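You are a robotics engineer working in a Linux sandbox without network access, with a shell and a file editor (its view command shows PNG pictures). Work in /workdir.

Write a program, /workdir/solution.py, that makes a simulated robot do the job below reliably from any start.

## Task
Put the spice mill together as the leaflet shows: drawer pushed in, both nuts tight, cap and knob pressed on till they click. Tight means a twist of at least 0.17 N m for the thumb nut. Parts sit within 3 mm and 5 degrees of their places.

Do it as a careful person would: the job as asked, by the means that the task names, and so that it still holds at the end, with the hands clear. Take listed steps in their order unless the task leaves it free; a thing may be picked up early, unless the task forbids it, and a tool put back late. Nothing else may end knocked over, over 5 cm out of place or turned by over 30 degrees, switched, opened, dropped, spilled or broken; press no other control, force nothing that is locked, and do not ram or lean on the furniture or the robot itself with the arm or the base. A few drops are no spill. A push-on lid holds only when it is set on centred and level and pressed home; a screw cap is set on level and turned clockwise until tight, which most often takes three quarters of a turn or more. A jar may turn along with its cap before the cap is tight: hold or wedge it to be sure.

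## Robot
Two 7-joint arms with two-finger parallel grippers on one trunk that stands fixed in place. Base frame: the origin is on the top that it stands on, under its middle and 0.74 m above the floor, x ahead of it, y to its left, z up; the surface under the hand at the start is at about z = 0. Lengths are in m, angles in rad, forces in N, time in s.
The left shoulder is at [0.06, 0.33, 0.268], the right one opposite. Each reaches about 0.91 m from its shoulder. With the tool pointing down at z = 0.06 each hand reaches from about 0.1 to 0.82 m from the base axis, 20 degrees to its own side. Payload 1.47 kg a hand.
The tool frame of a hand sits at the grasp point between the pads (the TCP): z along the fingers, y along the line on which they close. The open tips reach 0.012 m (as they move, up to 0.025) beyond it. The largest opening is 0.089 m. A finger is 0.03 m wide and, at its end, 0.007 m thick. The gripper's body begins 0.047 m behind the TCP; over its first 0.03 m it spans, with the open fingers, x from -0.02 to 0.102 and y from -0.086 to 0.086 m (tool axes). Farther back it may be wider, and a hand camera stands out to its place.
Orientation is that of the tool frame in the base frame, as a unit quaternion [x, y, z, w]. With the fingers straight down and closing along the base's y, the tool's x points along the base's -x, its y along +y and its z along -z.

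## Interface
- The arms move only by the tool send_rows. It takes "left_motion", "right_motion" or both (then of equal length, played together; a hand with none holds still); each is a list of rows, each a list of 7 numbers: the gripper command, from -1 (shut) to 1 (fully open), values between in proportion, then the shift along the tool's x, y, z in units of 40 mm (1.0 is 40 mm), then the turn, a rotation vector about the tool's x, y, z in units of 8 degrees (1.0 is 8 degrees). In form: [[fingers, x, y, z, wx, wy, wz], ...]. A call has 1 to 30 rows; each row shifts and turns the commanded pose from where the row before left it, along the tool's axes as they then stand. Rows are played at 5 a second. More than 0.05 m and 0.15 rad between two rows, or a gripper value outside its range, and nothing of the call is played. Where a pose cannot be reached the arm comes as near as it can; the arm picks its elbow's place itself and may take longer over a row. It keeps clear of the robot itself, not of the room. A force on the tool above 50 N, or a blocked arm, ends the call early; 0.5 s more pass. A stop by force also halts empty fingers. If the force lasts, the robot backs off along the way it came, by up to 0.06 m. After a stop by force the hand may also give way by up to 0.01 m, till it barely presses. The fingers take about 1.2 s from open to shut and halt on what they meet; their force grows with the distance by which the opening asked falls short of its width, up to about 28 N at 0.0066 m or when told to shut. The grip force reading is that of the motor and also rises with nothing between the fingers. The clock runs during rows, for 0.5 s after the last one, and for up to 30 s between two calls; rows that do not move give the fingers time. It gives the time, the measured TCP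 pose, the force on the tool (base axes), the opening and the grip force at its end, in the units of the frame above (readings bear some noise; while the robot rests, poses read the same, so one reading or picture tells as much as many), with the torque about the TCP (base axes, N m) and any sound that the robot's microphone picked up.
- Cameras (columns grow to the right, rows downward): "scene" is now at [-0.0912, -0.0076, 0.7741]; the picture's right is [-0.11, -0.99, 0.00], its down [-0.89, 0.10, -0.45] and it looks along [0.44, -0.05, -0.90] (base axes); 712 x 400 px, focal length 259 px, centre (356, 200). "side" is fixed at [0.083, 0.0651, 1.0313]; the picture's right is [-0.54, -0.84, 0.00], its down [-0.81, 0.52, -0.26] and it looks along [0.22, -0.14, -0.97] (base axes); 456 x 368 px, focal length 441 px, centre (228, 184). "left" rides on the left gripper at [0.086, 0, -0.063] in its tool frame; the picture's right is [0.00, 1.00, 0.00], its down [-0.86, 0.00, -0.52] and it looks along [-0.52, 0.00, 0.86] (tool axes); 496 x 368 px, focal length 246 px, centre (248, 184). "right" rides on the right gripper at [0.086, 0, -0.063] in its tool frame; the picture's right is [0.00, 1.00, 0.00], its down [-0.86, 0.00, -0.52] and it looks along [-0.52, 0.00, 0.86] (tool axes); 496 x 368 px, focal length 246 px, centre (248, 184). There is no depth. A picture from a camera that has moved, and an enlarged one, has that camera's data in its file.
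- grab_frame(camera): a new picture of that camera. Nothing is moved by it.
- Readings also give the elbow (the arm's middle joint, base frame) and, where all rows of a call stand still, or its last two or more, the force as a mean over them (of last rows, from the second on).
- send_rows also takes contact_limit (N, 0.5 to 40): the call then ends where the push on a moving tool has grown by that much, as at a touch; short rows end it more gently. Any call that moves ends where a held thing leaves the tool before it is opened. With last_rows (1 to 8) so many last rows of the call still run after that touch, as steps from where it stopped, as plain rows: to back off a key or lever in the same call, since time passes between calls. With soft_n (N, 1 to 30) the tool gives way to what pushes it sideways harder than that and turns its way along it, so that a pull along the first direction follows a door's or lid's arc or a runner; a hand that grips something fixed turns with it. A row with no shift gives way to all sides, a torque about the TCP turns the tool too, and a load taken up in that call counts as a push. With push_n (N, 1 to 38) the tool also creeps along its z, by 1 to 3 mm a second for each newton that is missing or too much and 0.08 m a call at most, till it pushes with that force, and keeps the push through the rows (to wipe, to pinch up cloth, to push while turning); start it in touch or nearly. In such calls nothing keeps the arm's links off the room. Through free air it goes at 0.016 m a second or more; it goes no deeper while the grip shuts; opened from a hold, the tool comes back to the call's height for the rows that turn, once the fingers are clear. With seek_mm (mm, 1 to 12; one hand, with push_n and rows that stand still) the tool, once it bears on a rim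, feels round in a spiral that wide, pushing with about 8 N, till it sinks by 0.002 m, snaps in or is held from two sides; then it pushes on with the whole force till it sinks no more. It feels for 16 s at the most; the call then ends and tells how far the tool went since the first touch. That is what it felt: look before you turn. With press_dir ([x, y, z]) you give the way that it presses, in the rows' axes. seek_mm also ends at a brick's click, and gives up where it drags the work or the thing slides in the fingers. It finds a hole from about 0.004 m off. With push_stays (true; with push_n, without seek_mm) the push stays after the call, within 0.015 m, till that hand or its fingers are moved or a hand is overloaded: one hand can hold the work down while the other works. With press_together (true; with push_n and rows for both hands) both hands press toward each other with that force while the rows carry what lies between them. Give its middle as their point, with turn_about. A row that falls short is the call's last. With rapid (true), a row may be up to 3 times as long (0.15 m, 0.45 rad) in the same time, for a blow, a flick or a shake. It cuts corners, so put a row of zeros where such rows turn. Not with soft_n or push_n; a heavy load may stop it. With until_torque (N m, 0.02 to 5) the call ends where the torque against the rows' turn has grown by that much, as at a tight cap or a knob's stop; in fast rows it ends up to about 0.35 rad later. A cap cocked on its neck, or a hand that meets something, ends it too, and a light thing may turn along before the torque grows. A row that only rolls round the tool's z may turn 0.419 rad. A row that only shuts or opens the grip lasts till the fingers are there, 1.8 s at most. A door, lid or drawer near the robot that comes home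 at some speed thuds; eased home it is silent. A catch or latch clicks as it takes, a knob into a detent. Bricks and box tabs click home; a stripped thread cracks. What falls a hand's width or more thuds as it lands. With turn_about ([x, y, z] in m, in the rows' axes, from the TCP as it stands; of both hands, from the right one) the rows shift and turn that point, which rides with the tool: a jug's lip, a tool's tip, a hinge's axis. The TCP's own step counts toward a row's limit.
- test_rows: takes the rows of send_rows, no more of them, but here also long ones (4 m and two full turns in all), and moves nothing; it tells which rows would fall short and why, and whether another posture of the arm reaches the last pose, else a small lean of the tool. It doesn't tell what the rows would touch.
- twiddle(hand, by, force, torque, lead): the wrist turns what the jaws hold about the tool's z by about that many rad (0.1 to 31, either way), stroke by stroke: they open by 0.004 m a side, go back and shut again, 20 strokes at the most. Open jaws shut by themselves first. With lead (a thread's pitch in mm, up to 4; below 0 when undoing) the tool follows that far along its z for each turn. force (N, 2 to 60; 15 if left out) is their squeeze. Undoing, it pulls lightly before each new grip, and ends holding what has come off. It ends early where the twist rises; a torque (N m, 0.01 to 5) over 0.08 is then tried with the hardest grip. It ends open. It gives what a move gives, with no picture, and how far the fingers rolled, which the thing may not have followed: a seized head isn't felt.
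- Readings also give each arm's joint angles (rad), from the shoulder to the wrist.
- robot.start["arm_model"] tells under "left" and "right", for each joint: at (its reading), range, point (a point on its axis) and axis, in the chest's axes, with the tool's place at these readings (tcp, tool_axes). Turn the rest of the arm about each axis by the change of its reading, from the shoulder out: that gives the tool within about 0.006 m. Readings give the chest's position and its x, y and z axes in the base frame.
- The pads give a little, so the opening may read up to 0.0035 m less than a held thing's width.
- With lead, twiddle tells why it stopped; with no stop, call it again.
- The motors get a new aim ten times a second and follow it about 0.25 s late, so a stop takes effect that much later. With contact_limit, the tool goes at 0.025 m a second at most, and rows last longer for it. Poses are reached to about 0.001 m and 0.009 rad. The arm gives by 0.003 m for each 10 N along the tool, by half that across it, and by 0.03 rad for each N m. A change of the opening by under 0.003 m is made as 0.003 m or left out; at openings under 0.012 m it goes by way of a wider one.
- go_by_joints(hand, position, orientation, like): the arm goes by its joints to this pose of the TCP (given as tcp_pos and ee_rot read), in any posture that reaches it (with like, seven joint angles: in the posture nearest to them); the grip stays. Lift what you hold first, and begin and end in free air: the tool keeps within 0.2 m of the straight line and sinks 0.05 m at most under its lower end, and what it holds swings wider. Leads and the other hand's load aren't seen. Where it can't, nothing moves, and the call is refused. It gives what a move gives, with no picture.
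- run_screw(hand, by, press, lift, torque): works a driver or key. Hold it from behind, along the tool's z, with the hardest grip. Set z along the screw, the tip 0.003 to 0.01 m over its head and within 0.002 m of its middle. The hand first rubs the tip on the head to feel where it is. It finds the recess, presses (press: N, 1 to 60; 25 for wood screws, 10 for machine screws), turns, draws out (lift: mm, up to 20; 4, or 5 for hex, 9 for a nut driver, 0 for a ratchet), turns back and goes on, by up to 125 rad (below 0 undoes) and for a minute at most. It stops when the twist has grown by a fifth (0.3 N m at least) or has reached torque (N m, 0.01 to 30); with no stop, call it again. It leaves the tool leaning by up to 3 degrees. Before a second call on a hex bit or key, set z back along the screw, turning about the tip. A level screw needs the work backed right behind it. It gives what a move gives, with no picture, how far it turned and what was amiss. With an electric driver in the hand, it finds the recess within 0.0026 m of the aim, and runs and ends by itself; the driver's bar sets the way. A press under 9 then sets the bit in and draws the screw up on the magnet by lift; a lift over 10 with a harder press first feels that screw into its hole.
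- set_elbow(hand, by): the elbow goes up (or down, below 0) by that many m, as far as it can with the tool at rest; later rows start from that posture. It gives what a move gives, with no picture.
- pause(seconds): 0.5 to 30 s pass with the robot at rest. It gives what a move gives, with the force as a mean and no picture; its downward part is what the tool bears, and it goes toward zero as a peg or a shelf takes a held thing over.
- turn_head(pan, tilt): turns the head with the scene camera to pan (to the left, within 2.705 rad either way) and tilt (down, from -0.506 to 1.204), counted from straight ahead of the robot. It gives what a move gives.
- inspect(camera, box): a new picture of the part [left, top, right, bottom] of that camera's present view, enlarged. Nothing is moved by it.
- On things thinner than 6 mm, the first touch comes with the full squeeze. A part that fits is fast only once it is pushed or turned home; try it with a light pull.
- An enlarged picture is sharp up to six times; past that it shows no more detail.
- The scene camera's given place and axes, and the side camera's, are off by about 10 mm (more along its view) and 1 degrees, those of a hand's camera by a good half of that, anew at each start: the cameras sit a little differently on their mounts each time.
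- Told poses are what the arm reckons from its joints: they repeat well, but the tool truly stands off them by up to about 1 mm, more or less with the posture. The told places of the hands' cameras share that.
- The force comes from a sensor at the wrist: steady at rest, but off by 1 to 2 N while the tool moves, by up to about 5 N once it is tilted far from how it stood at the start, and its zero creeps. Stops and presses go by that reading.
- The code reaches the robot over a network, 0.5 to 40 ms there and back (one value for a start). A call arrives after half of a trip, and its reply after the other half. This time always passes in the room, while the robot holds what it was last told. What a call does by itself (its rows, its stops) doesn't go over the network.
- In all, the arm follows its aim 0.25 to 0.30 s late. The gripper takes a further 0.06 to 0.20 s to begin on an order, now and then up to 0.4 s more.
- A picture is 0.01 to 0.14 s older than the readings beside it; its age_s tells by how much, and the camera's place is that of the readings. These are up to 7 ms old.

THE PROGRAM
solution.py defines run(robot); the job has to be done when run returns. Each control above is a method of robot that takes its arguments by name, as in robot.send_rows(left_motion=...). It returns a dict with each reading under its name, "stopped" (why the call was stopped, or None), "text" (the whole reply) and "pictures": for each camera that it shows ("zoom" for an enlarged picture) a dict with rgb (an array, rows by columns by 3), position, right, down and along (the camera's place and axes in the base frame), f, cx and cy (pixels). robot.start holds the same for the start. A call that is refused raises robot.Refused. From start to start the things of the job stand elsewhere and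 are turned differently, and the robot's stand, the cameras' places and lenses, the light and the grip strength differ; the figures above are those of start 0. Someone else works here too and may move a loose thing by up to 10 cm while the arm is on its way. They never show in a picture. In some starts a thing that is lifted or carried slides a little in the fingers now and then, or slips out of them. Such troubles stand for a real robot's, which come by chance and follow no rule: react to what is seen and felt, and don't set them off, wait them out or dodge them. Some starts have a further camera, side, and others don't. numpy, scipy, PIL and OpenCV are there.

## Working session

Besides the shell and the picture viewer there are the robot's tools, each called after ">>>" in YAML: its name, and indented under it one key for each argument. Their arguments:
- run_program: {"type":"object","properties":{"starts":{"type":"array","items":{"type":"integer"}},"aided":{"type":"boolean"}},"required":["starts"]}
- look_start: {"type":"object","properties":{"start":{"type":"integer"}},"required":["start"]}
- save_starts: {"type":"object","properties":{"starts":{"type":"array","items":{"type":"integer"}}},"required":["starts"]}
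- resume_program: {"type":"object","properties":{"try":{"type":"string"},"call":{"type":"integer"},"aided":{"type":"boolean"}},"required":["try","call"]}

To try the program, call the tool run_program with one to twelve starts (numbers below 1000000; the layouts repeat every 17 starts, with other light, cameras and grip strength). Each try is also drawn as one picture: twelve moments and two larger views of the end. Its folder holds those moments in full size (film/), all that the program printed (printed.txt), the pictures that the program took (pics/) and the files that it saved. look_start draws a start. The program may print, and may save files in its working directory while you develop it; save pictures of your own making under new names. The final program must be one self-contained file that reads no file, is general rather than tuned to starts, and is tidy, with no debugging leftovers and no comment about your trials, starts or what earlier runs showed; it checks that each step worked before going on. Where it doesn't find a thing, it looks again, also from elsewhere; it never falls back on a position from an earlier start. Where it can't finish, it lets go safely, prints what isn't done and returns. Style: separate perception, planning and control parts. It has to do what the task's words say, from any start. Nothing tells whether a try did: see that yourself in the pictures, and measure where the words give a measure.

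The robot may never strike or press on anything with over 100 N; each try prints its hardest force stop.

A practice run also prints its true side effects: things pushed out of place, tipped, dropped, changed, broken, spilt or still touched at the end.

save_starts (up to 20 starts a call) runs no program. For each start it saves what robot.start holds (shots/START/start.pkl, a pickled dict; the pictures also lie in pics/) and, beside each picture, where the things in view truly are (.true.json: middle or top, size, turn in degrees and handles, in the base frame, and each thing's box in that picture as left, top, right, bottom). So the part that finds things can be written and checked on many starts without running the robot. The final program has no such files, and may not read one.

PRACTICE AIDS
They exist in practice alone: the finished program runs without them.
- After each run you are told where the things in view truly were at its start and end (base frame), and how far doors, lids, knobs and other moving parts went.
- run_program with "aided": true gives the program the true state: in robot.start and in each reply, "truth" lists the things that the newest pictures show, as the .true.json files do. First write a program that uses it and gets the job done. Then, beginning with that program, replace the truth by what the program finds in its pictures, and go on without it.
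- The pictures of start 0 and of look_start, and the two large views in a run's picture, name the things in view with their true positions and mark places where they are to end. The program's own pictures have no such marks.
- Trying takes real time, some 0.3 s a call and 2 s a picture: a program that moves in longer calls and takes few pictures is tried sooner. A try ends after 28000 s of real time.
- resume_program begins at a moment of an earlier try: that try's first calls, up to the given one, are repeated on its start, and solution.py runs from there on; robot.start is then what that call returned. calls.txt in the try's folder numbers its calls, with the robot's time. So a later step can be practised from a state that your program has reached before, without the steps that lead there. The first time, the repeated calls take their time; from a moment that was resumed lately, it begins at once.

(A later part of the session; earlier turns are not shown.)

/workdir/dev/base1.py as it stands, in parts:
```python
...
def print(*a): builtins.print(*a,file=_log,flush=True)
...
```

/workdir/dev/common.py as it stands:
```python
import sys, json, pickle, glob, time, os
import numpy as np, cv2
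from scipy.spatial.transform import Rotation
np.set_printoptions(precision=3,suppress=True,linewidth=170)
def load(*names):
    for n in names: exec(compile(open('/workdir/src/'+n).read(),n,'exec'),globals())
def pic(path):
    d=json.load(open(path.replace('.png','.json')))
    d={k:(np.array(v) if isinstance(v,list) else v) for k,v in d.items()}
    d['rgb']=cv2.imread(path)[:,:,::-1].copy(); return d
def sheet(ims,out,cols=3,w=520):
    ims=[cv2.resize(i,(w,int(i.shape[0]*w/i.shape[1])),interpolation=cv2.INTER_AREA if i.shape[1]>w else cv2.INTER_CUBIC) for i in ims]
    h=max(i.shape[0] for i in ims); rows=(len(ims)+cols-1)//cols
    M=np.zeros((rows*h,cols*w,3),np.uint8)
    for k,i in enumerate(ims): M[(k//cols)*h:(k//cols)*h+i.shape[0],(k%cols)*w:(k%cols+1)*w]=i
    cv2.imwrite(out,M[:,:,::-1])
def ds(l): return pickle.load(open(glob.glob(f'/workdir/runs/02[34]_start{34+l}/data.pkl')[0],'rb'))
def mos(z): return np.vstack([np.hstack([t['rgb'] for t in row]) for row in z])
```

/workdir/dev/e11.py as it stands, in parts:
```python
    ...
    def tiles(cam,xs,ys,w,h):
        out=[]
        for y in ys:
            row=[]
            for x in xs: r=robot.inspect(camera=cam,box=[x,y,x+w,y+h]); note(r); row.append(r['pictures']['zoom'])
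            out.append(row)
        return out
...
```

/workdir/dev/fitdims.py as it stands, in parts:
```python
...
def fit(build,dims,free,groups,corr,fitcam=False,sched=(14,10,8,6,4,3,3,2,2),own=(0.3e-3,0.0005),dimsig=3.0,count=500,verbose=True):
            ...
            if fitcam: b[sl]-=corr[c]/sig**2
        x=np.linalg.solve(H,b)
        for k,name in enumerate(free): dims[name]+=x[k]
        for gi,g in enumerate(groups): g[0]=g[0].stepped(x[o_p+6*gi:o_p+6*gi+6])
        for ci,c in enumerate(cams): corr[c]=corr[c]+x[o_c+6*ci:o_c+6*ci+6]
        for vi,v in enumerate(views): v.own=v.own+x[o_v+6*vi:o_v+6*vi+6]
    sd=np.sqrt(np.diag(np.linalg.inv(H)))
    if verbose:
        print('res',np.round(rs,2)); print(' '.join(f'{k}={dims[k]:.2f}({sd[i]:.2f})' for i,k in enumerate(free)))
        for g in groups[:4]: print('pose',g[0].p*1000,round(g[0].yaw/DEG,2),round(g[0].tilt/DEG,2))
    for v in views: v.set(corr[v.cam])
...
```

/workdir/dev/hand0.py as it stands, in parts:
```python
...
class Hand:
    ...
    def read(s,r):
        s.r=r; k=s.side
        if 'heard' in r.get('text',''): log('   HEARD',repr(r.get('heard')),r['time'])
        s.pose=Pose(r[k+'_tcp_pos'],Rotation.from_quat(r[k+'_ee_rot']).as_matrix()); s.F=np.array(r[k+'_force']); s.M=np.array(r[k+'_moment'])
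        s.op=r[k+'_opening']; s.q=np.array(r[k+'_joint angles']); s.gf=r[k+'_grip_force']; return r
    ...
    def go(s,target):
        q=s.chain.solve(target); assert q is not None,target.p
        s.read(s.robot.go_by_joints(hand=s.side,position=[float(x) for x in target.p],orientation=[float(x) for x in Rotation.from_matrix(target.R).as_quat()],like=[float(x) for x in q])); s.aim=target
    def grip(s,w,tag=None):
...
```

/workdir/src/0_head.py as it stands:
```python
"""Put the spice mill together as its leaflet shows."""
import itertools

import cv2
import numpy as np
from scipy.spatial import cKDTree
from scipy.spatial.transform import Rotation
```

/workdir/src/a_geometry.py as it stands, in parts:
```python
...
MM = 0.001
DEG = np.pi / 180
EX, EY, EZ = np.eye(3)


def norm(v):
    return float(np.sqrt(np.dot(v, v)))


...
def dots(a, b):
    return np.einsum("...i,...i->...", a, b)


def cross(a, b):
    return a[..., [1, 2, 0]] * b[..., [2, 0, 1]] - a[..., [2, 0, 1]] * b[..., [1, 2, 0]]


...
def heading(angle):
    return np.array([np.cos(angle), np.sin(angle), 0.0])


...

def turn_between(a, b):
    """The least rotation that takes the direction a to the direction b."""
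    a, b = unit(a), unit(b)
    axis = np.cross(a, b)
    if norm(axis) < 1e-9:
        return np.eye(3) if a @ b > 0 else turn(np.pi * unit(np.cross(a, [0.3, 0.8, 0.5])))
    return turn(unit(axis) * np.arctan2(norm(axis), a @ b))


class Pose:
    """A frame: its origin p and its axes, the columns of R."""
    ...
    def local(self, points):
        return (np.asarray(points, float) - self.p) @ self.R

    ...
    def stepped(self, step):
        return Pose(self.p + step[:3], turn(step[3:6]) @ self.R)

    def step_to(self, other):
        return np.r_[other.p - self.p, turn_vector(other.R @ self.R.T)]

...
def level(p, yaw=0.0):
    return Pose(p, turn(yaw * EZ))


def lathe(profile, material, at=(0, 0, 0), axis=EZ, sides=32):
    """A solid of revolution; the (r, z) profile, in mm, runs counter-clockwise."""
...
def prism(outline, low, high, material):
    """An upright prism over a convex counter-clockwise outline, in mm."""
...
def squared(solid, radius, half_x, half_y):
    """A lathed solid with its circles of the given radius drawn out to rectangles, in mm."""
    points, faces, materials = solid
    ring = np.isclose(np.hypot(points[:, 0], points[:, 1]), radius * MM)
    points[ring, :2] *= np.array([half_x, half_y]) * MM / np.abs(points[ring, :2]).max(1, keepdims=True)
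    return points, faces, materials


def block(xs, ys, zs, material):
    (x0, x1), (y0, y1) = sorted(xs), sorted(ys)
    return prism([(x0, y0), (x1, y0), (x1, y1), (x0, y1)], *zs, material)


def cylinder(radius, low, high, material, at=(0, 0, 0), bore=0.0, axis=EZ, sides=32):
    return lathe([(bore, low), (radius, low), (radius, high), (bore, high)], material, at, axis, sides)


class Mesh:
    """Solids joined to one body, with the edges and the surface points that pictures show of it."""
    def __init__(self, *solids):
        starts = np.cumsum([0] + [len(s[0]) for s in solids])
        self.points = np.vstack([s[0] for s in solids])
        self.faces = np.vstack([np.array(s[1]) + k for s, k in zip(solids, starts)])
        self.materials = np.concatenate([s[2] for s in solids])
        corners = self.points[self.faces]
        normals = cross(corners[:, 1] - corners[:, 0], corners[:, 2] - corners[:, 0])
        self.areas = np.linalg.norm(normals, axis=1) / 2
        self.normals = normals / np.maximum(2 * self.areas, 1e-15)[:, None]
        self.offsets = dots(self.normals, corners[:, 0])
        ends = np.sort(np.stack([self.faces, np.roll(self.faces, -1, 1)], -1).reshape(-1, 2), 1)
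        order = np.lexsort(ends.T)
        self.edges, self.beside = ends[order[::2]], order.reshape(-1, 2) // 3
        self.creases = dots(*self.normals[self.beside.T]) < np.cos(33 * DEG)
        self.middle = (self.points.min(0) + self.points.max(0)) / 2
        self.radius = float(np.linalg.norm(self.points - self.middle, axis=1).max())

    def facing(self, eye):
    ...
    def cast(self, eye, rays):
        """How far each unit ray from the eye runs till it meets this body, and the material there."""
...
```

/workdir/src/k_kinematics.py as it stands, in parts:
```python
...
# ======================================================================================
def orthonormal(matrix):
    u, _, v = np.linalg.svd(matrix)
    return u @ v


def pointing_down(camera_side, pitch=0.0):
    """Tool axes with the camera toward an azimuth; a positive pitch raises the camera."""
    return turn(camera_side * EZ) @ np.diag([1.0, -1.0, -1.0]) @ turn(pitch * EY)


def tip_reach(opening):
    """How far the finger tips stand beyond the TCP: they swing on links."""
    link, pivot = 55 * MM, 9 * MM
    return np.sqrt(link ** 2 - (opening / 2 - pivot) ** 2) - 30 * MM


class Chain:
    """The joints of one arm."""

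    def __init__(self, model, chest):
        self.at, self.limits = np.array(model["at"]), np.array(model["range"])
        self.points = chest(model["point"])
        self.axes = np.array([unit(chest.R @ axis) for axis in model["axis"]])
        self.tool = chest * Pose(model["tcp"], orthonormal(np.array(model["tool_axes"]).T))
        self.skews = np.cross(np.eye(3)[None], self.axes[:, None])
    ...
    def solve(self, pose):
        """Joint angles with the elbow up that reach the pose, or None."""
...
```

View /workdir/pics/m.png

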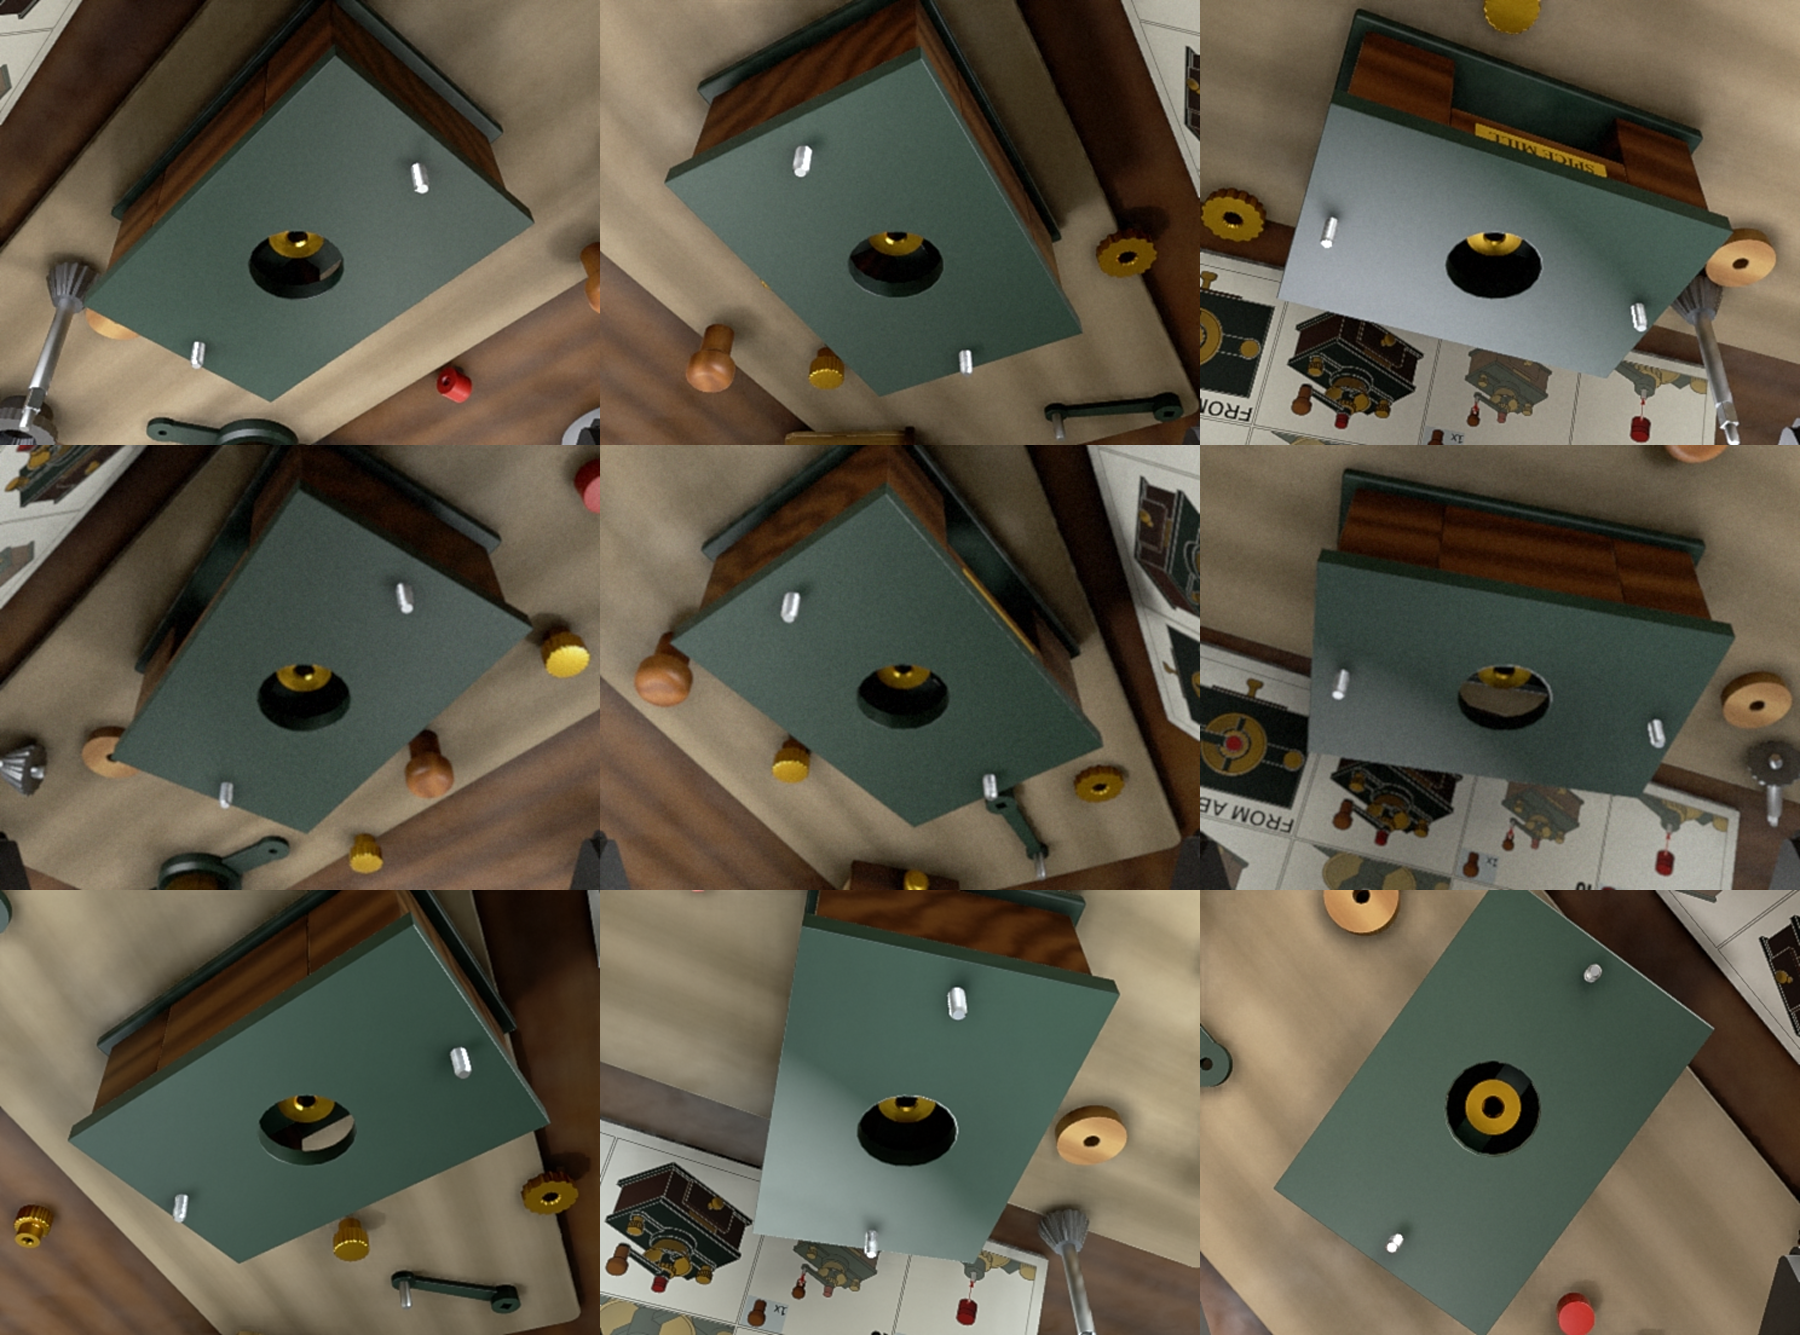

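```bash
cd /workdir; cat > src/b_models.py <<'E'
# ======================================================================================
# Shapes of the things on the table, in mm. Each stands on z = 0 as it does in the mill.
# ======================================================================================
GREEN, BRASS, RED, BEECH, STEEL, WALNUT, PINE, BOARD, PAPER, ROBOT = range(10)
BOARD_TOP = 12 * MM


def case_mesh():
    stud = [(0, 78), (3, 78), (3, 90.2), (2.2, 91), (0, 91)]
    return Mesh(block((-90, 90), (-60, 60), (0, 9.5), GREEN),
                block((-82, -41.4), (-54.8, 54.8), (9.5, 69), WALNUT),
                block((41.4, 82), (-54.8, 54.8), (9.5, 69), WALNUT),
                block((-41.4, 41.4), (-54.8, -46), (47, 69), WALNUT),
                block((-41.4, 41.4), (46, 54.8), (9.5, 69), WALNUT),
                block((-30, 30), (-55.3, -54.8), (52, 64), BRASS),
                squared(cylinder(99, 69, 78, GREEN, bore=21.3), 99, 87.8, 58.8),
                lathe([(3.9, 51), (13.5, 51), (13.5, 58.5), (4.75, 58.5), (3.9, 57.5)], BRASS),
                *(lathe(stud, STEEL, (x, 0, 0), sides=12) for x in (-74, 74)))


def drawer_mesh():
    side = [(34.8, 0), (40, 0), (40, 88), (36, 96), (34.8, 96)]
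    knob = [(0, 0), (3.3, 0), (3.3, 11), (7.1, 11.5), (10.1, 14.5), (10.1, 18.7), (7.1, 22), (0, 22.7)]
    return Mesh(block((-46.5, 46.5), (-7.6, 0), (0, 42), WALNUT),
                prism(side, 0, 33.6, PINE), prism([(-x, y) for x, y in side[::-1]], 0, 33.6, PINE),
                block((-34.8, 34.8), (90.8, 96), (0, 33.6), PINE),
                block((-34.8, 34.8), (0, 90.8), (0, 4.4), PINE),
                lathe(knob, BRASS, (0, -7.6, 21), -EY, sides=20))


def spindle_mesh():
    body = [(0, 0), (2.5, 0), (3.7, 2), (3.7, 7.4), (17, 7.4), (8.9, 25), (5, 25), (5, 87), (0, 87)]
    return Mesh(lathe(body, STEEL, sides=24), block((-3.5, 3.5), (-3.5, 3.5), (87, 99), STEEL),
                lathe([(0, 99), (3, 99), (3, 108), (2.2, 109), (0, 109)], STEEL, sides=12))


def ring_mesh():
    return Mesh(lathe([(17.5, 0), (20.35, 0), (20.35, 15.8), (27.5, 15.8), (27.5, 24.8), (14.6, 24.8),
                       (12.7, 17)], STEEL))


def hopper_mesh():
    halves = [solid for s in (-1, 1) for solid in (
        block((s * 31, s * 68), (-10.9, 10.9), (0, 5.25), GREEN),
        cylinder(12.6, 0, 5.3, GREEN, (s * 74, 0, 0), bore=3.4, sides=20),
        block((-4.2, 4.2), (s * 10, s * 33), (34, 38.5), GREEN))]
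    foot = [(29, 0), (33.8, 0), (33.8, 15.4), (23, 17), (15.9, 17), (15.9, 11), (29, 11)]
    return Mesh(lathe(foot, GREEN), lathe([(15.9, 17), (21, 17), (38.2, 39.8), (34.7, 39.8)], BRASS),
                cylinder(11.3, 34, 51.5, GREEN, bore=5.3, sides=24), *halves)


def nut_mesh():
    return Mesh(lathe([(0, 12), (3.6, 12), (3.6, 0), (7.85, 0), (7.85, 10.2), (11.7, 10.2), (11.7, 21),
                       (10.5, 22), (0, 22)], BRASS, sides=24))


def wheel_mesh():
    return Mesh(cylinder(16.4, 0, 8, BRASS, bore=6))


def crank_mesh():
    return Mesh(squared(cylinder(11, 0, 11.8, GREEN, bore=1), 1, 3.6, 3.6),
                prism([(7, -6.8), (79, -4.9), (79, 4.9), (7, 6.8)], 0, 5.2, GREEN),
                cylinder(8.9, 0, 5.8, GREEN, (82, 0, 0), sides=24),
                lathe([(0, 5.8), (4, 5.8), (4, 24.5), (3.2, 25.5), (0, 25.5)], STEEL, (82, 0, 0), sides=16))


def cap_mesh():
    return Mesh(lathe([(0, 11), (3.3, 11), (3.6, 0), (10, 0), (10, 16), (0, 16)], RED))


def knob_mesh():
    return Mesh(lathe([(0, 18), (4.2, 18), (4.2, 0), (9.9, 0), (9.9, 19.8), (14.85, 25.2), (14.85, 34.3),
                       (13.3, 37.9), (7, 40), (0, 40)], BEECH))


def board_mesh():
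    corners = [(318, 128), (-318, 128), (-318, -128), (318, -128)]
    outline = [corner + 12 * heading((k + step / 4) * np.pi / 2)[:2]
               for k, corner in enumerate(corners) for step in range(5)]
    return Mesh(prism(outline, 0, 12, BOARD))


def puck_mesh():
    return Mesh(cylinder(19, 0, 10, BEECH, bore=4))


def leaflet_mesh():
    """The sheet on its stand, from the middle of its lower edge."""
    points, faces, materials = prism([(0, 0), (193, 0), (193, 265)], -210, 210, PAPER)
    return Mesh((points[:, [2, 0, 1]], faces, materials))


# The robot's own parts.
WIDEST = 0.0887


def tip_reach(opening):
    """How far the finger tips stand beyond the TCP: they swing on links."""
    link, pivot = 55 * MM, 9 * MM
    return np.sqrt(link ** 2 - (opening / 2 - pivot) ** 2) - 30 * MM


def finger_boxes(opening):
    """Pads, plates and backs of the fingers in the tool's frame, as ranges of x, y and z."""
    y, tip = opening / 2 / MM, tip_reach(opening) / MM
    return [box for s in (-1, 1) for box in (
        ((-15, 15), (s * y, s * (y + 2)), (tip - 39, tip - 1.4)),
        ((-16, 16), (s * (y + 2), s * (y + 6.8)), (tip - 41, tip)),
        ((-7.5, 7.5), (s * (y + 6.8), s * (y + 13.7)), (tip - 41, tip - 11.7)))]


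def finger_mesh(opening):
    mesh = Mesh(*(block(*box, ROBOT) for box in finger_boxes(opening)))
    mesh.creases[:] = False
    return mesh


class Thing:
    """A mesh at a pose."""

    def __init__(self, mesh, pose):
        self.mesh, self.pose = mesh, pose

    @property
    def middle(self):
        return self.pose(self.mesh.middle)
E
cat > src/c_views.py <<'E'
# ======================================================================================
# Perception: pictures, and fitting shapes to their edges
# ======================================================================================
CUBE = np.array(list(itertools.product((-1, 1), repeat=3)))


class Camera:
    """What is known of one camera: how it sits off its told place, and its colour cast."""

    def __init__(self, shift, lean):
        self.doubt = np.repeat([shift, lean], 3)
        self.correction = np.zeros(6)
        self.cast = np.ones(3, np.float32)


class View:
    """A picture with its camera, and the parts of the robot that may stand in it."""

    def __init__(self, camera, told, focal, centre, rgb, body):
        self.camera, self.told, self.focal, self.centre = camera, told, focal, centre
        self.rgb, self.body = rgb, body

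    @classmethod
    def of(cls, camera, tiles, body):
        """One view from rows of enlarged pictures that adjoin; each has an exposure of its own."""
        def joined(pieces):
            whole = pieces[0]
            for piece in pieces[1:]:
                gain = np.median((whole[-2:] + 2) / (piece[:2] + 2))
                whole = np.concatenate([whole, piece * gain])
            return whole

        rows = [joined([t["rgb"].astype(np.float32).swapaxes(0, 1) for t in row]).swapaxes(0, 1) for row in tiles]
        rgb, first = joined(rows), tiles[0][0]
        told = Pose(first["position"], orthonormal(np.array([first[k] for k in ("right", "down", "along")]).T))
        return cls(camera, told, float(first["f"]), np.array([first["cx"], first["cy"]]) - 0.5,
                   np.ascontiguousarray(rgb, np.float16), body)

    @property
    def pose(self):
        return self.told * Pose().stepped(self.camera.correction)

    def project(self, points):
        seen = self.pose.local(points)
        return seen[..., :2] / np.maximum(seen[..., 2:], 1e-3) * self.focal + self.centre

    def contains(self, pixels, border=0):
        size = np.array(self.rgb.shape[1::-1])
        return ((pixels >= border) & (pixels <= size - 1 - border)).all(-1)

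    def pixel_at(self, point):
        return max(self.pose.local(point)[2], 0.02) / self.focal

    def around(self, points, margin, pixel):
        """The part of this view that shows the points, with pixels no finer than asked; or None."""
        corners = self.project((np.reshape(points, (-1, 1, 3)) + CUBE * margin * 0.7).reshape(-1, 3))
        size = np.array(self.rgb.shape[1::-1])
        low, high = (np.clip(c, 0, size).astype(int) for c in (corners.min(0), corners.max(0)))
        scale = min(1.0, self.pixel_at(np.reshape(points, (-1, 3)).mean(0)) / pixel)
        if (high - low).min() * scale < 12:
            return None
        rgb = self.rgb[low[1]:high[1], low[0]:high[0]].astype(np.float32)
        rgb = cv2.resize(rgb, None, fx=scale, fy=scale, interpolation=cv2.INTER_AREA)
        return View(self.camera, self.told, self.focal * scale, (self.centre - low + 0.5) * scale - 0.5, rgb, self.body)

    @functools.cached_property
    def tones(self):
        """The picture in a scale that makes edges alike in light and shade."""
        return cv2.GaussianBlur(np.sqrt(self.rgb.astype(np.float32) / 255), (0, 0), 0.8)

    def meets(self, points, things):
        """For the rays to the points: how far behind them a known thing is met, and its material."""
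        eye = self.pose.p
        distances = np.linalg.norm(points - eye, axis=1)
        rays = (points - eye) / distances[:, None]
        lengths, materials = np.full(len(rays), np.inf), np.full(len(rays), -1)
        for thing in things:
            met, material = thing.mesh.cast(thing.pose.local(eye), rays @ thing.pose.R)
            materials[met < lengths] = material[met < lengths]
            lengths = np.minimum(lengths, met)
        return lengths - distances, materials

    def shows(self, points, things):
        return self.contains(self.project(points), 3) & (self.meets(points, [*things, *self.body])[0] > -1.5 * MM)

    def nearest_edges(self, points, tangents, reach):
        """Offsets in pixels to the edges next to the points, their strength, and pixels per metre of shift."""
        pixels, pose = self.project(points), self.pose
        along = self.project(points + 0.01 * tangents) - pixels
        along /= np.linalg.norm(along, axis=1, keepdims=True) + 1e-12
        across = along[:, ::-1] * [-1, 1]
        steps = np.arange(-reach - 2, reach + 3)
        line = pixels[:, None] + across[:, None] * steps[:, None]
        profile = sum(cv2.remap(self.tones, (line + along[:, None] * aside).astype(np.float32), None,
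                                cv2.INTER_LINEAR, borderMode=cv2.BORDER_REPLICATE) for aside in (-1.5, 0, 1.5)) / 3
        slope = np.linalg.norm(profile[:, 2:] - profile[:, :-2], axis=2) / 2
        peaks = (slope[:, 1:-1] >= slope[:, :-2]) & (slope[:, 1:-1] > slope[:, 2:])
        merit = peaks * np.minimum(slope[:, 1:-1], 0.04) * np.exp(-0.5 * (steps[2:-2] / (0.6 * reach)) ** 2)
        best, rows = merit.argmax(1), np.arange(len(points))
        a, b, c = (slope[rows, best + k] for k in range(3))
        offsets = steps[2:-2][best] + np.clip(0.5 * (a - c) / np.minimum(a - 2 * b + c, -1e-9), -0.5, 0.5)
        strength = np.clip((b - 0.005) / 0.015, 0, 1) * (merit.max(1) > 0)
        seen = pose.local(points)
        rates = np.c_[across, -dots(across, seen[:, :2]) / seen[:, 2]] * self.focal / seen[:, 2:]
        return offsets, strength, rates @ pose.R.T


def edge_evidence(view, thing, others, reach, count=220):
    """The thing's edges that a view shows: places, lengths, and what nearest_edges tells of them."""
    points, tangents, lengths = thing.mesh.outline(thing.pose.local(view.pose.p), count)
    points, tangents = thing.pose(points), tangents @ thing.pose.R.T
    shown = view.shows(points, others)
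    if not shown.any():
        return None
    return points[shown], lengths[shown], *view.nearest_edges(points[shown], tangents[shown], reach)


def edge_equations(view, thing, others, reach, shake):
    """Normal equations for the step of the thing's pose that brings its edges onto those in the view."""
    evidence = edge_evidence(view, thing, others, reach)
    if evidence is None:
        return np.zeros((6, 6)), np.zeros(6)
    points, lengths, offsets, strength, rates = evidence
    spread = max(0.35 * reach, 0.2 * MM / view.pixel_at(thing.middle))
    weights = strength * lengths / (6 * MM) / (1 + (offsets / spread) ** 2) ** 2 / spread ** 2
    jacobian = np.c_[rates, cross(points - thing.pose.p, rates)]
    H, b = jacobian.T @ (jacobian * weights[:, None]), jacobian.T @ (weights * offsets)
    softened = np.linalg.inv(np.eye(6) + H * np.repeat([shake, 2 * shake], 3) ** 2)
    return softened @ H, softened @ b


def stages(doubt):
    """Pixel sizes and reaches that close in on edges which are off by up to the doubt."""
    pixels = [p * MM for p in (4, 2, 1, 0.5) if p * MM < doubt / 2]
    return [(pixel, (5, 4, 3)) for pixel in pixels] + [(0.25 * MM, (4, 3, 3, 2))]


def adjust(sightings, others, doubt, cameras=()):
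    """Move things, and the given cameras on their mounts, till the edges agree with the views.

    A sighting is a thing, its views, the doubts of its pose (six numbers or a covariance) and how far
    the cameras may shake against it.
    """
    expected = [thing.pose for thing, *_ in sightings]
    doubts = [sighting[2] for sighting in sightings] + [camera.doubt for camera in cameras]
    prior = block_diag(*(np.linalg.inv(d if np.ndim(d) == 2 else np.diag(np.square(d))) for d in doubts))
    slots = np.eye(len(prior)).reshape(-1, 6, len(prior))
    for pixel, reaches in stages(doubt):
        crops = [[view.around(thing.pose(thing.mesh.corners), 10 * pixel + 2 * MM, pixel) for view in views]
                 for thing, views, *_ in sightings]
        for reach in reaches:
            moved = [pose.step_to(thing.pose) for pose, (thing, *_) in zip(expected, sightings)]
            H, b = prior.copy(), -prior @ np.concatenate(moved + [camera.correction for camera in cameras])
            for k, (thing, _, _, shake) in enumerate(sightings):
                for view in filter(None, crops[k]):
                    h, g = edge_equations(view, thing, [t for t in others if t is not thing], reach, shake)
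                    slot = slots[k]
                    if view.camera in cameras:
                        R, arm = view.pose.R, thing.pose.p - view.pose.p
                        carried = np.block([[R, cross(R.T, arm).T], [np.zeros((3, 3)), R]])
                        slot = slot - carried @ slots[len(sightings) + cameras.index(view.camera)]
                    H, b = H + slot.T @ h @ slot, b + slot.T @ g
            steps = np.linalg.solve(H, b).reshape(-1, 6)
            for (thing, *_), step in zip(sightings, steps):
                thing.pose = thing.pose.stepped(step)
            for camera, step in zip(cameras, steps[len(sightings):]):
                camera.correction = camera.correction + step


def agreement(thing, views, others, pixel=0.5 * MM):
    """The share of the thing's visible edges that the views bear out, and the length of these edges."""
    found = total = 0.0
    for view in filter(None, (v.around(thing.pose(thing.mesh.corners), 6 * MM, pixel) for v in views)):
        evidence = edge_evidence(view, thing, [t for t in others if t is not thing], 3)
        if evidence:
            _, lengths, offsets, strength, _ = evidence
            found += lengths @ (strength * np.exp(-0.5 * (offsets / 1.2) ** 2))
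            total += lengths.sum()
    return found / max(total, 1e-9), total
E
python3 - <<'E'
s=open('/workdir/src/a_geometry.py').read()
s=s.replace('''        self.middle = (self.points.min(0) + self.points.max(0)) / 2
''','''        self.middle = (self.points.min(0) + self.points.max(0)) / 2
        self.corners = self.middle + CUBE * (self.points.max(0) - self.middle)
''').replace('EX, EY, EZ = np.eye(3)\n','EX, EY, EZ = np.eye(3)\nCUBE = np.array(list(itertools.product((-1, 1), repeat=3)))\n')
s=s.replace('def turn_between(a, b):','''def orthonormal(matrix):
    u, _, v = np.linalg.svd(matrix)
    return u @ v


def turn_between(a, b):''')
open('/workdir/src/a_geometry.py','w').write(s)
s=open('/workdir/src/c_views.py').read().replace('CUBE = np.array(list(itertools.product((-1, 1), repeat=3)))\n\n\n','')
open('/workdir/src/c_views.py','w').write(s)
s=open('/workdir/src/k_kinematics.py').read()
s=s[:s.index('def orthonormal')]+s[s.index('def pointing_down'):s.index('def tip_reach')]+s[s.index('class Chain'):]
open('/workdir/src/k_kinematics.py','w').write(s)
open('/workdir/src/0_head.py','w').write('''"""Put the spice mill together as its leaflet shows."""
import functools
import itertools

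import cv2
import numpy as np
from scipy.linalg import block_diag
from scipy.spatial import cKDTree
from scipy.spatial.transform import Rotation
''')
E
cat > dev/vis.py <<'E'
import os
os.environ['OPENBLAS_NUM_THREADS']='1'
import common
common.load(*sorted(f for f in os.listdir('/workdir/src') if f[0] in '0abcdefk' and f.endswith('.py')))
from common import *
cv2.setNumThreads(1)
def views(l):
    D,T=ds(l); cams={'scene':Camera(.01,.017),'left':Camera(.005,.01),'right':Camera(.005,.01)}; V=[]
    for t,s,p,o,z in D:
        body=[] if p is None else [Thing(finger_mesh(o),Pose(*p))]
        v=View.of(cams[s],z if isinstance(z,list) else [[z]],body); v.tag=t; v.side=s; V.append(v)
    return cams,V,T
def draw(v,things,k=1,gamma=.7,count=700,col=(255,0,255)):
    im=cv2.resize((255*np.clip(v.rgb.astype(np.float32)/255.,0,1)**gamma).astype(np.uint8),None,fx=k,fy=k,interpolation=cv2.INTER_CUBIC)
    for t in things:
        P=t.mesh.outline(t.pose.local(v.pose.p),count)[0]; P=t.pose(P)
        if len(P)==0: continue
        P=P[v.meets(P,[o for o in things if o is not t])[0]>-.0015]
        for p in np.clip(v.project(P),-9999,9999): cv2.circle(im,(int(((p[0]+.5)*k-.5)*16),int(((p[1]+.5)*k-.5)*16)),14,col,-1,cv2.LINE_AA,4)
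    return im
def tru(T,name): return [t for t in T if name in t['name']]
FLAT=lambda s,a: [s,s,1e-4,5e-4,5e-4,a]
E
cat > dev/boot.py <<'E'
from vis import *
out={}
for l in map(int,sys.argv[1:]):
    t0=time.time(); cams,V,T=views(l); t=tru(T,'case')[0]
    case=Thing(case_mesh(),level([*t['centre'][:2],.012],t['yaw']*DEG)); t=tru(T,'board')[0]
    board=Thing(board_mesh(),level([*t['centre'][:2],0],t['yaw']*DEG)); t=tru(T,'leaflet')[0]
    leaf=Thing(leaflet_mesh(),level([*t['centre'][:2],0],t['yaw']*DEG)*Pose([0,-.0965,0]))
    fing=[]
    for v in V:
        if v.tag=='fingers': fing.append((v.body[0],[v],[1e-6]*6,.05*MM)); v.body=[]
    wide=[v for v in V if v.tag in('head','survey')]
    adjust([(case,[v for v in V if v.tag in('case','head','survey')],FLAT(.01,.05),.35*MM),(board,wide,FLAT(.01,.05),.35*MM),*fing],[case,board],.02,list(cams.values()))
    tc=np.array(tru(T,'case')[0]['centre']); tb=np.array(tru(T,'board')[0]['centre'])
    print(l,'case',(case.pose.p-tc)[:2]*1000,round(case.pose.yaw/DEG,1),'board',(board.pose.p-tb)[:2]*1000,round(board.pose.yaw/DEG,1),'agree',np.round([agreement(case,[v for v in V if v.tag=='case'],[])[0],agreement(board,wide,[case])[0],*[agreement(f[0],f[1],[],.25*MM)[0] for f in fing]],2),round(time.time()-t0,1))
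    out[l]=({k:c.correction for k,c in cams.items()},[(t.pose.p,t.pose.R) for t in(case,board,leaf)])
    if len(sys.argv)==2:
        for k,c in cams.items(): print(k,c.correction[:3]*1000,c.correction[3:]/DEG)
        sheet([draw(wide[0],[case,board,leaf],count=1500)[:,400:1700],draw(wide[1],[case,board,leaf],count=1500),draw(fing[0][1][0],[fing[0][0]],2,.5),draw(fing[1][1][0],[fing[1][0]],2,.5)],'/workdir/pics/m.png',2,900)
if len(out)==17: pickle.dump(out,open('boot.pkl','wb'))
E
cd dev; python3 boot.py 3
```

```text
3 case [-0.119 -0.232] -90.0 board [-0.18 -0.89] -90.0 agree [0.7  0.71 0.58 0.77 0.7  0.7 ] 0.9
scene [14.008  7.017 -5.022] [ 0.605 -1.317 -0.949]
left [1.616 3.493 9.22 ] [0.336 0.6   0.538]
right [ 6.225 -1.107  1.463] [0.334 0.463 0.127]
```

View /workdir/pics/m.png

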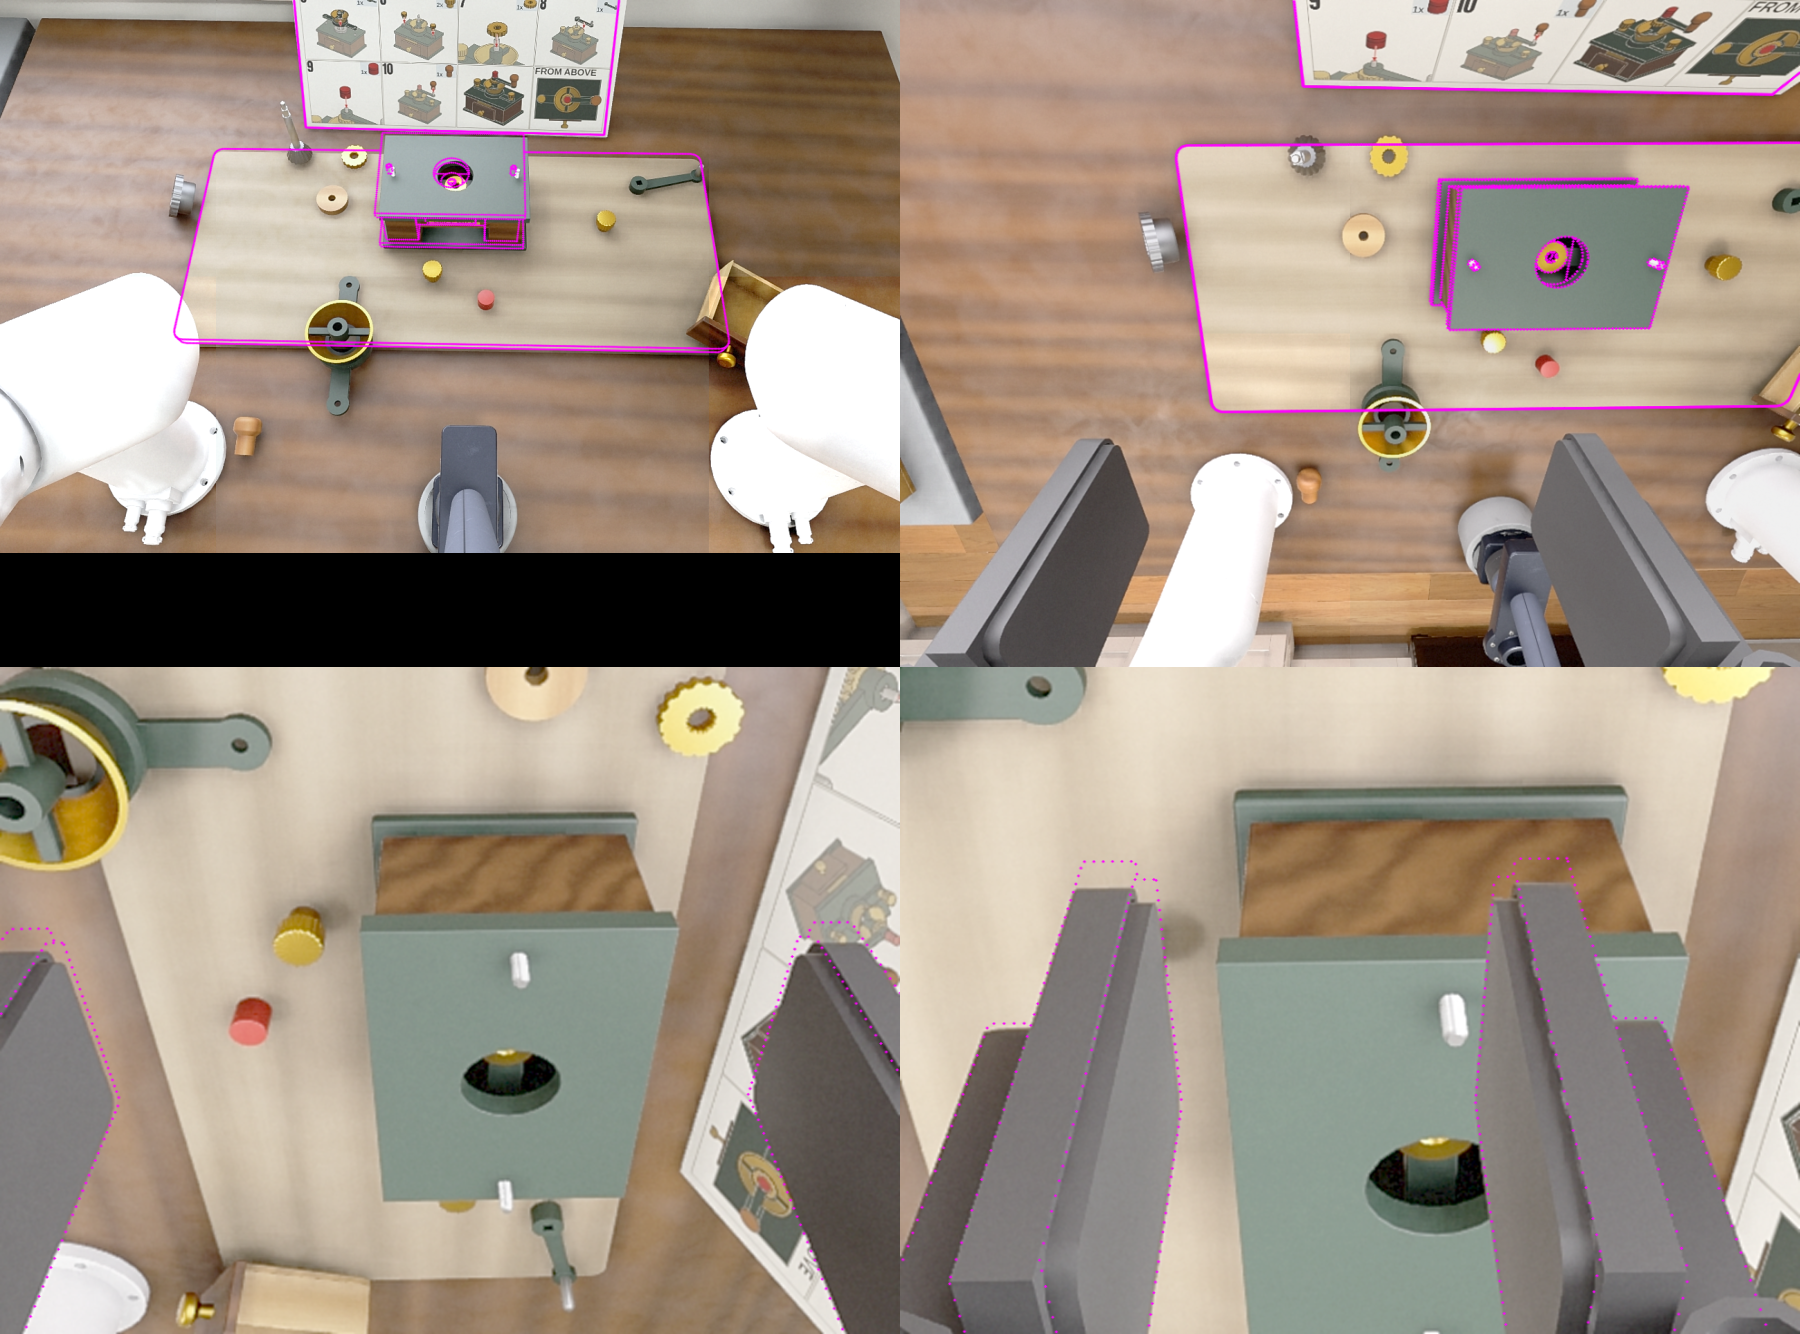

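```bash
cd /workdir; cat > dev/dims.py <<'E'
from vis import *
import inspect
def defaults(f): return {k:float(p.default) for k,p in inspect.signature(f).parameters.items() if isinstance(p.default,(int,float))}
def fitdims(groups,dims,free,cams=(),sched=((.5,4),(.25,4),(.25,3),(.25,3),(.25,3),(.25,2),(.25,2)),sig=1.5):
    """groups: (builder, thing, views, doubt6, shake, others)"""
    nd=len(free); N=nd+6*len(groups)+6*len(cams); d0=dict(dims); p0=[g[1].pose for g in groups]
    for px,reach in sched:
        H=np.zeros((N,N)); b=np.zeros(N); cache={}
        for gi,(bf,th,vs,doubt,shake,others) in enumerate(groups):
            if bf not in cache:
                m=bf(**dims); own=defaults(bf); cache[bf]=(m,[(bf(**{**dims,k:dims[k]+.01}).points-m.points)/.01 if k in own else 0*m.points for k in free])
            m,dm=cache[bf]; th.mesh=m; o=nd+6*gi
            for v0 in vs:
                v=v0.around(th.pose(m.corners),.006,px*MM)
                if v is None: continue
                P,T,L=m.outline(th.pose.local(v.pose.p),400); e,sh=m.last; X=th.pose(P); ok=v.shows(X,others)
                if ok.sum()<3: continue
                X,T,L,e,sh=X[ok],T[ok]@th.pose.R.T,L[ok],e[ok],sh[ok]; off,st,g=v.nearest_edges(X,T,reach)
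                sp=max(.35*reach,.2*MM/v.pixel_at(th.middle)); w=st*L/.006/(1+(off/sp)**2)**2/sp**2
                J=np.c_[np.array([dots((d[m.edges[e,0]]*(1-sh[:,None])+d[m.edges[e,1]]*sh[:,None])@th.pose.R.T,g) for d in dm]).T.reshape(len(X),nd),g,cross(X-th.pose.p,g)]
                h=J.T@(J*w[:,None]); r=J.T@(w*off); K=h[:,nd:]@np.linalg.inv(h[nd:,nd:]+np.diag(np.repeat([shake,2*shake],3)**-2.)); r=r-K@r[nd:]; h=h-K@h[nd:]
                A=np.zeros((nd+6,N)); A[:nd,:nd]=np.eye(nd); A[nd:,o:o+6]=np.eye(6)
                if v.camera in cams:
                    R,arm=v.pose.R,th.pose.p-v.pose.p; c=nd+6*len(groups)+6*cams.index(v.camera); A[nd:,c:c+6]=-np.block([[R,cross(R.T,arm).T],[np.zeros((3,3)),R]])
                H+=A.T@h@A; b+=A.T@r
            s=np.array(doubt)**-2.; H[o:o+6,o:o+6]+=np.diag(s); b[o:o+6]-=p0[gi].step_to(th.pose)*s
        for k,n in enumerate(free): H[k,k]+=sig**-2; b[k]-=(dims[n]-d0[n])/sig**2
        for ci,c in enumerate(cams): o=nd+6*len(groups)+6*ci; H[o:o+6,o:o+6]+=np.diag(c.doubt**-2); b[o:o+6]-=c.correction/c.doubt**2
        x=np.linalg.solve(H,b)
        for k,n in enumerate(free): dims[n]+=x[k]
        for gi,g in enumerate(groups): g[1].pose=g[1].pose.stepped(x[nd+6*gi:nd+6*gi+6])
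        for ci,c in enumerate(cams): o=nd+6*len(groups)+6*ci; c.correction=c.correction+x[o:o+6]
    sd=np.sqrt(np.diag(np.linalg.inv(H))); print(' '.join(f'{k}={dims[k]:.2f}({sd[i]:.2f})' for i,k in enumerate(free)))
def booted(l):
    cams,V,T=views(l); c,p=pickle.load(open('/workdir/dev/boot.pkl','rb'))[l]
    for k in c: cams[k].correction=c[k]
    return cams,V,T,[Thing(m(),Pose(*x)) for m,x in zip((case_mesh,board_mesh,leaflet_mesh),p)]
E
cat > dev/t.py <<'E'
from dims import *
def rounded(hx,y0,y1,r):
    return [(sx*(hx-r)+r*np.cos(a),y+r*np.sin(a)) for k,(sx,y) in enumerate(((1,y1-r),(-1,y1-r),(-1,y0+r),(1,y0+r))) for a in (k+np.arange(4)/3)*np.pi/2]
def fb(op):
    def f(tip=0.,fw=16.,pw=15.,pt=2.,ft=6.8,ptip=1.4,gap=0.,bk=13.7,bz=11.7,bw2=7.5,fr=3.,pr=3.,pl=39.,fl=41.,br2=1.,**k):
        y=op*500+gap; z=tip_reach(op)/MM+tip; S=[]
        for s in(-1,1):
            for o,(a,b) in((rounded(pw,z-pl,z-ptip,pr),(0,pt)),(rounded(fw,z-fl,z,fr),(pt,ft)),(rounded(bw2,z-fl,z-bz,br2),(ft,bk))):
                lo,hi=sorted((s*(y+a),s*(y+b))); p,fc,mt=prism(o,lo,hi,ROBOT); S.append((p[:,[0,2,1]]*[1,-1,1],fc,mt))
        m=Mesh(*S); m.creases[:]=False; return m
    return f
def case(W=87.8,Dp=58.8,top=78.,tz=69.,bt=9.5,ww=82.,wd=54.8,hole=21.3,sx=74.,sr=3.,sh=91.,bz=58.5,br=13.5,bh=4.75,ow=41.4,oh=47.,bw=90.,bd=60.,px=30.,pz=52.,ch=1.5,**k):
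    stud=[(0,top),(sr,top),(sr,sh-.8),(sr-.8,sh),(0,sh)]
    return Mesh(block((-bw,bw),(-bd,bd),(0,bt-ch),GREEN),block((-ww,-ow),(-wd,wd),(bt,tz),WALNUT),block((ow,ww),(-wd,wd),(bt,tz),WALNUT),block((-ow,ow),(-wd,-46),(oh,tz),WALNUT),block((-ow,ow),(46,wd),(bt,tz),WALNUT),
       block((-px,px),(-wd-.5,-wd),(pz,64),BRASS),squared(cylinder(99,tz,top,GREEN,bore=hole),99,W,Dp),lathe([(3.9,51),(br,51),(br,bz),(bh,bz),(3.9,bz-1)],BRASS),*(lathe(stud,STEEL,(x,0,0),sides=12) for x in(-sx,sx)))
def board(bx=330.,by=140.,rr=12.,**k): return Mesh(prism(rounded(bx,-by,by,rr),0,12,BOARD))
G=[];C=[];FV=[]
for l in range(0,17,2):
    cams,V,T,(c,b,lf)=booted(l); C+=list(cams.values()); wide=[v for v in V if v.tag in('head','survey')]
    G.append((case,c,[v for v in V if v.tag in('case','head','survey')],FLAT(.01,.05),.35*MM,[])); G.append((board,b,wide,FLAT(.01,.05),.35*MM,[c]))
    for v,(t,s,p,o,z) in zip(V,ds(l)[0]):
        if t=='fingers': G.append((fb(o),v.body[0],[v],[1e-6]*6,.05*MM,[])); v.body=[]; FV.append(G[-1])
dims={**defaults(case),**defaults(fb(0)),**defaults(board)}
fitdims(G,dims,list(dims),C)
sheet([draw(g[2][0],[g[1]],2,.5) for g in [FV[i] for i in(0,5,10,15)]],'/workdir/pics/m.png',2,800)
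print(np.round([agreement(g[1],g[2],[],.25*MM)[0] for g in FV],2))
E
cd dev; python3 boot.py $(seq 0 16); time python3 t.py
```

```text
0 case [-0.251 -0.537] -90.1 board [-0.204  0.119] -90.1 agree [0.68 0.76 0.74 0.76 0.55 0.66] 0.9
1 case [-0.844  0.276] -90.2 board [-0.937  0.205] -90.2 agree [0.66 0.73 0.6  0.71 0.54 0.74] 0.8
2 case [-0.927 -0.507] -90.9 board [-1.471 -0.903] -90.9 agree [0.69 0.74 0.72 0.8  0.35 0.3 ] 0.8
3 case [-0.119 -0.232] -90.0 board [-0.18 -0.89] -90.0 agree [0.7  0.71 0.58 0.77 0.7  0.7 ] 0.8
4 case [-0.469 -0.377] -89.3 board [ 3.578 -1.237] -88.8 agree [0.8  0.48 0.57 0.74 0.74 0.79] 0.8
5 case [0.842 1.409] -106.8 board [1.115 2.079] -91.1 agree [0.62 0.75 0.7  0.78 0.67 0.75] 0.8
6 case [ 1.357 -0.623] -90.6 board [2.085 0.333] -90.6 agree [0.76 0.75 0.7  0.78 0.71 0.82] 1.1
7 case [-0.426 -0.233] 13.8 board [0.671 0.297] -90.1 agree [0.72 0.79 0.51 0.74 0.67 0.72] 0.8
8 case [1.046 0.997] -91.0 board [1.414 0.869] -91.0 agree [0.75 0.64 0.66 0.73 0.83 0.81] 0.8
9 case [-0.48  0.78] 102.3 board [0.576 0.706] -88.5 agree [0.75 0.75 0.77 0.72 0.7  0.78] 0.8
10 case [-0.618  0.982] 88.1 board [0.375 2.027] -94.3 agree [0.62 0.7  0.61 0.72 0.72 0.75] 0.8
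11 case [-0.272 -0.146] -88.6 board [-0.072  0.256] -88.7 agree [0.73 0.7  0.8  0.79 0.73 0.66] 0.8
12 case [-1.257  0.301] -89.3 board [ 0.669 -0.29 ] -89.4 agree [0.78 0.54 0.65 0.59 0.28 0.1 ] 0.8
13 case [-0.251 -0.491] -88.7 board [ 0.049 -0.921] -88.6 agree [0.71 0.65 0.77 0.84 0.69 0.74] 1.1
14 case [-0.495 -0.651] -89.8 board [-0.535 -1.758] -89.9 agree [0.61 0.77 0.59 0.78 0.48 0.27] 1.2
15 case [-0.01  0.5 ] -11.0 board [-0.458  0.792] -90.1 agree [0.66 0.66 0.57 0.67 0.27 0.18] 0.8
16 case [ 0.213 -0.511] -88.2 board [ 0.796 -1.304] -88.3 agree [0.7  0.74 0.71 0.8  0.61 0.77] 1.0
W=87.91(0.03) Dp=58.93(0.02) top=76.86(0.07) tz=67.46(0.07) bt=9.16(0.09) ww=82.43(0.04) wd=54.84(0.03) hole=21.37(0.01) sx=74.01(0.03) sr=2.89(0.02) sh=89.95(0.09) bz=10.20(0.44) br=13.84(0.03) bh=4.57(0.13) ow=41.47(0.04) oh=47.59(0.11) bw=89.73(0.04) bd=59.56(0.03) px=30.01(0.12) pz=52.22(0.11) ch=1.67(0.09) tip=0.38(0.21) fw=15.54(0.10) pw=14.74(0.06) pt=1.95(0.04) ft=7.02(0.05) ptip=1.05(0.18) gap=0.03(0.03) bk=13.91(0.08) bw2=7.52(0.20) fr=2.92(0.32) pr=2.83(0.20) pl=38.21(0.19) fl=40.17(0.24) br2=1.20(0.70) bx=329.01(0.10) by=139.40(0.05) rr=11.29(0.23)
[0.87 0.93 0.84 0.82 0.94 0.88 0.38 0.38 0.74 0.79 0.86 0.88 0.83 0.88 0.75 0.89 0.81 0.85 0.91 0.9  0.8  0.9  0.77 0.86 0.87 0.83 0.49 0.52 0.7  0.83 0.51 0.41 0.82
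 0.9  0.75 0.79]
real	0m11.899s
user	0m11.568s
sys	0m0.328s
```

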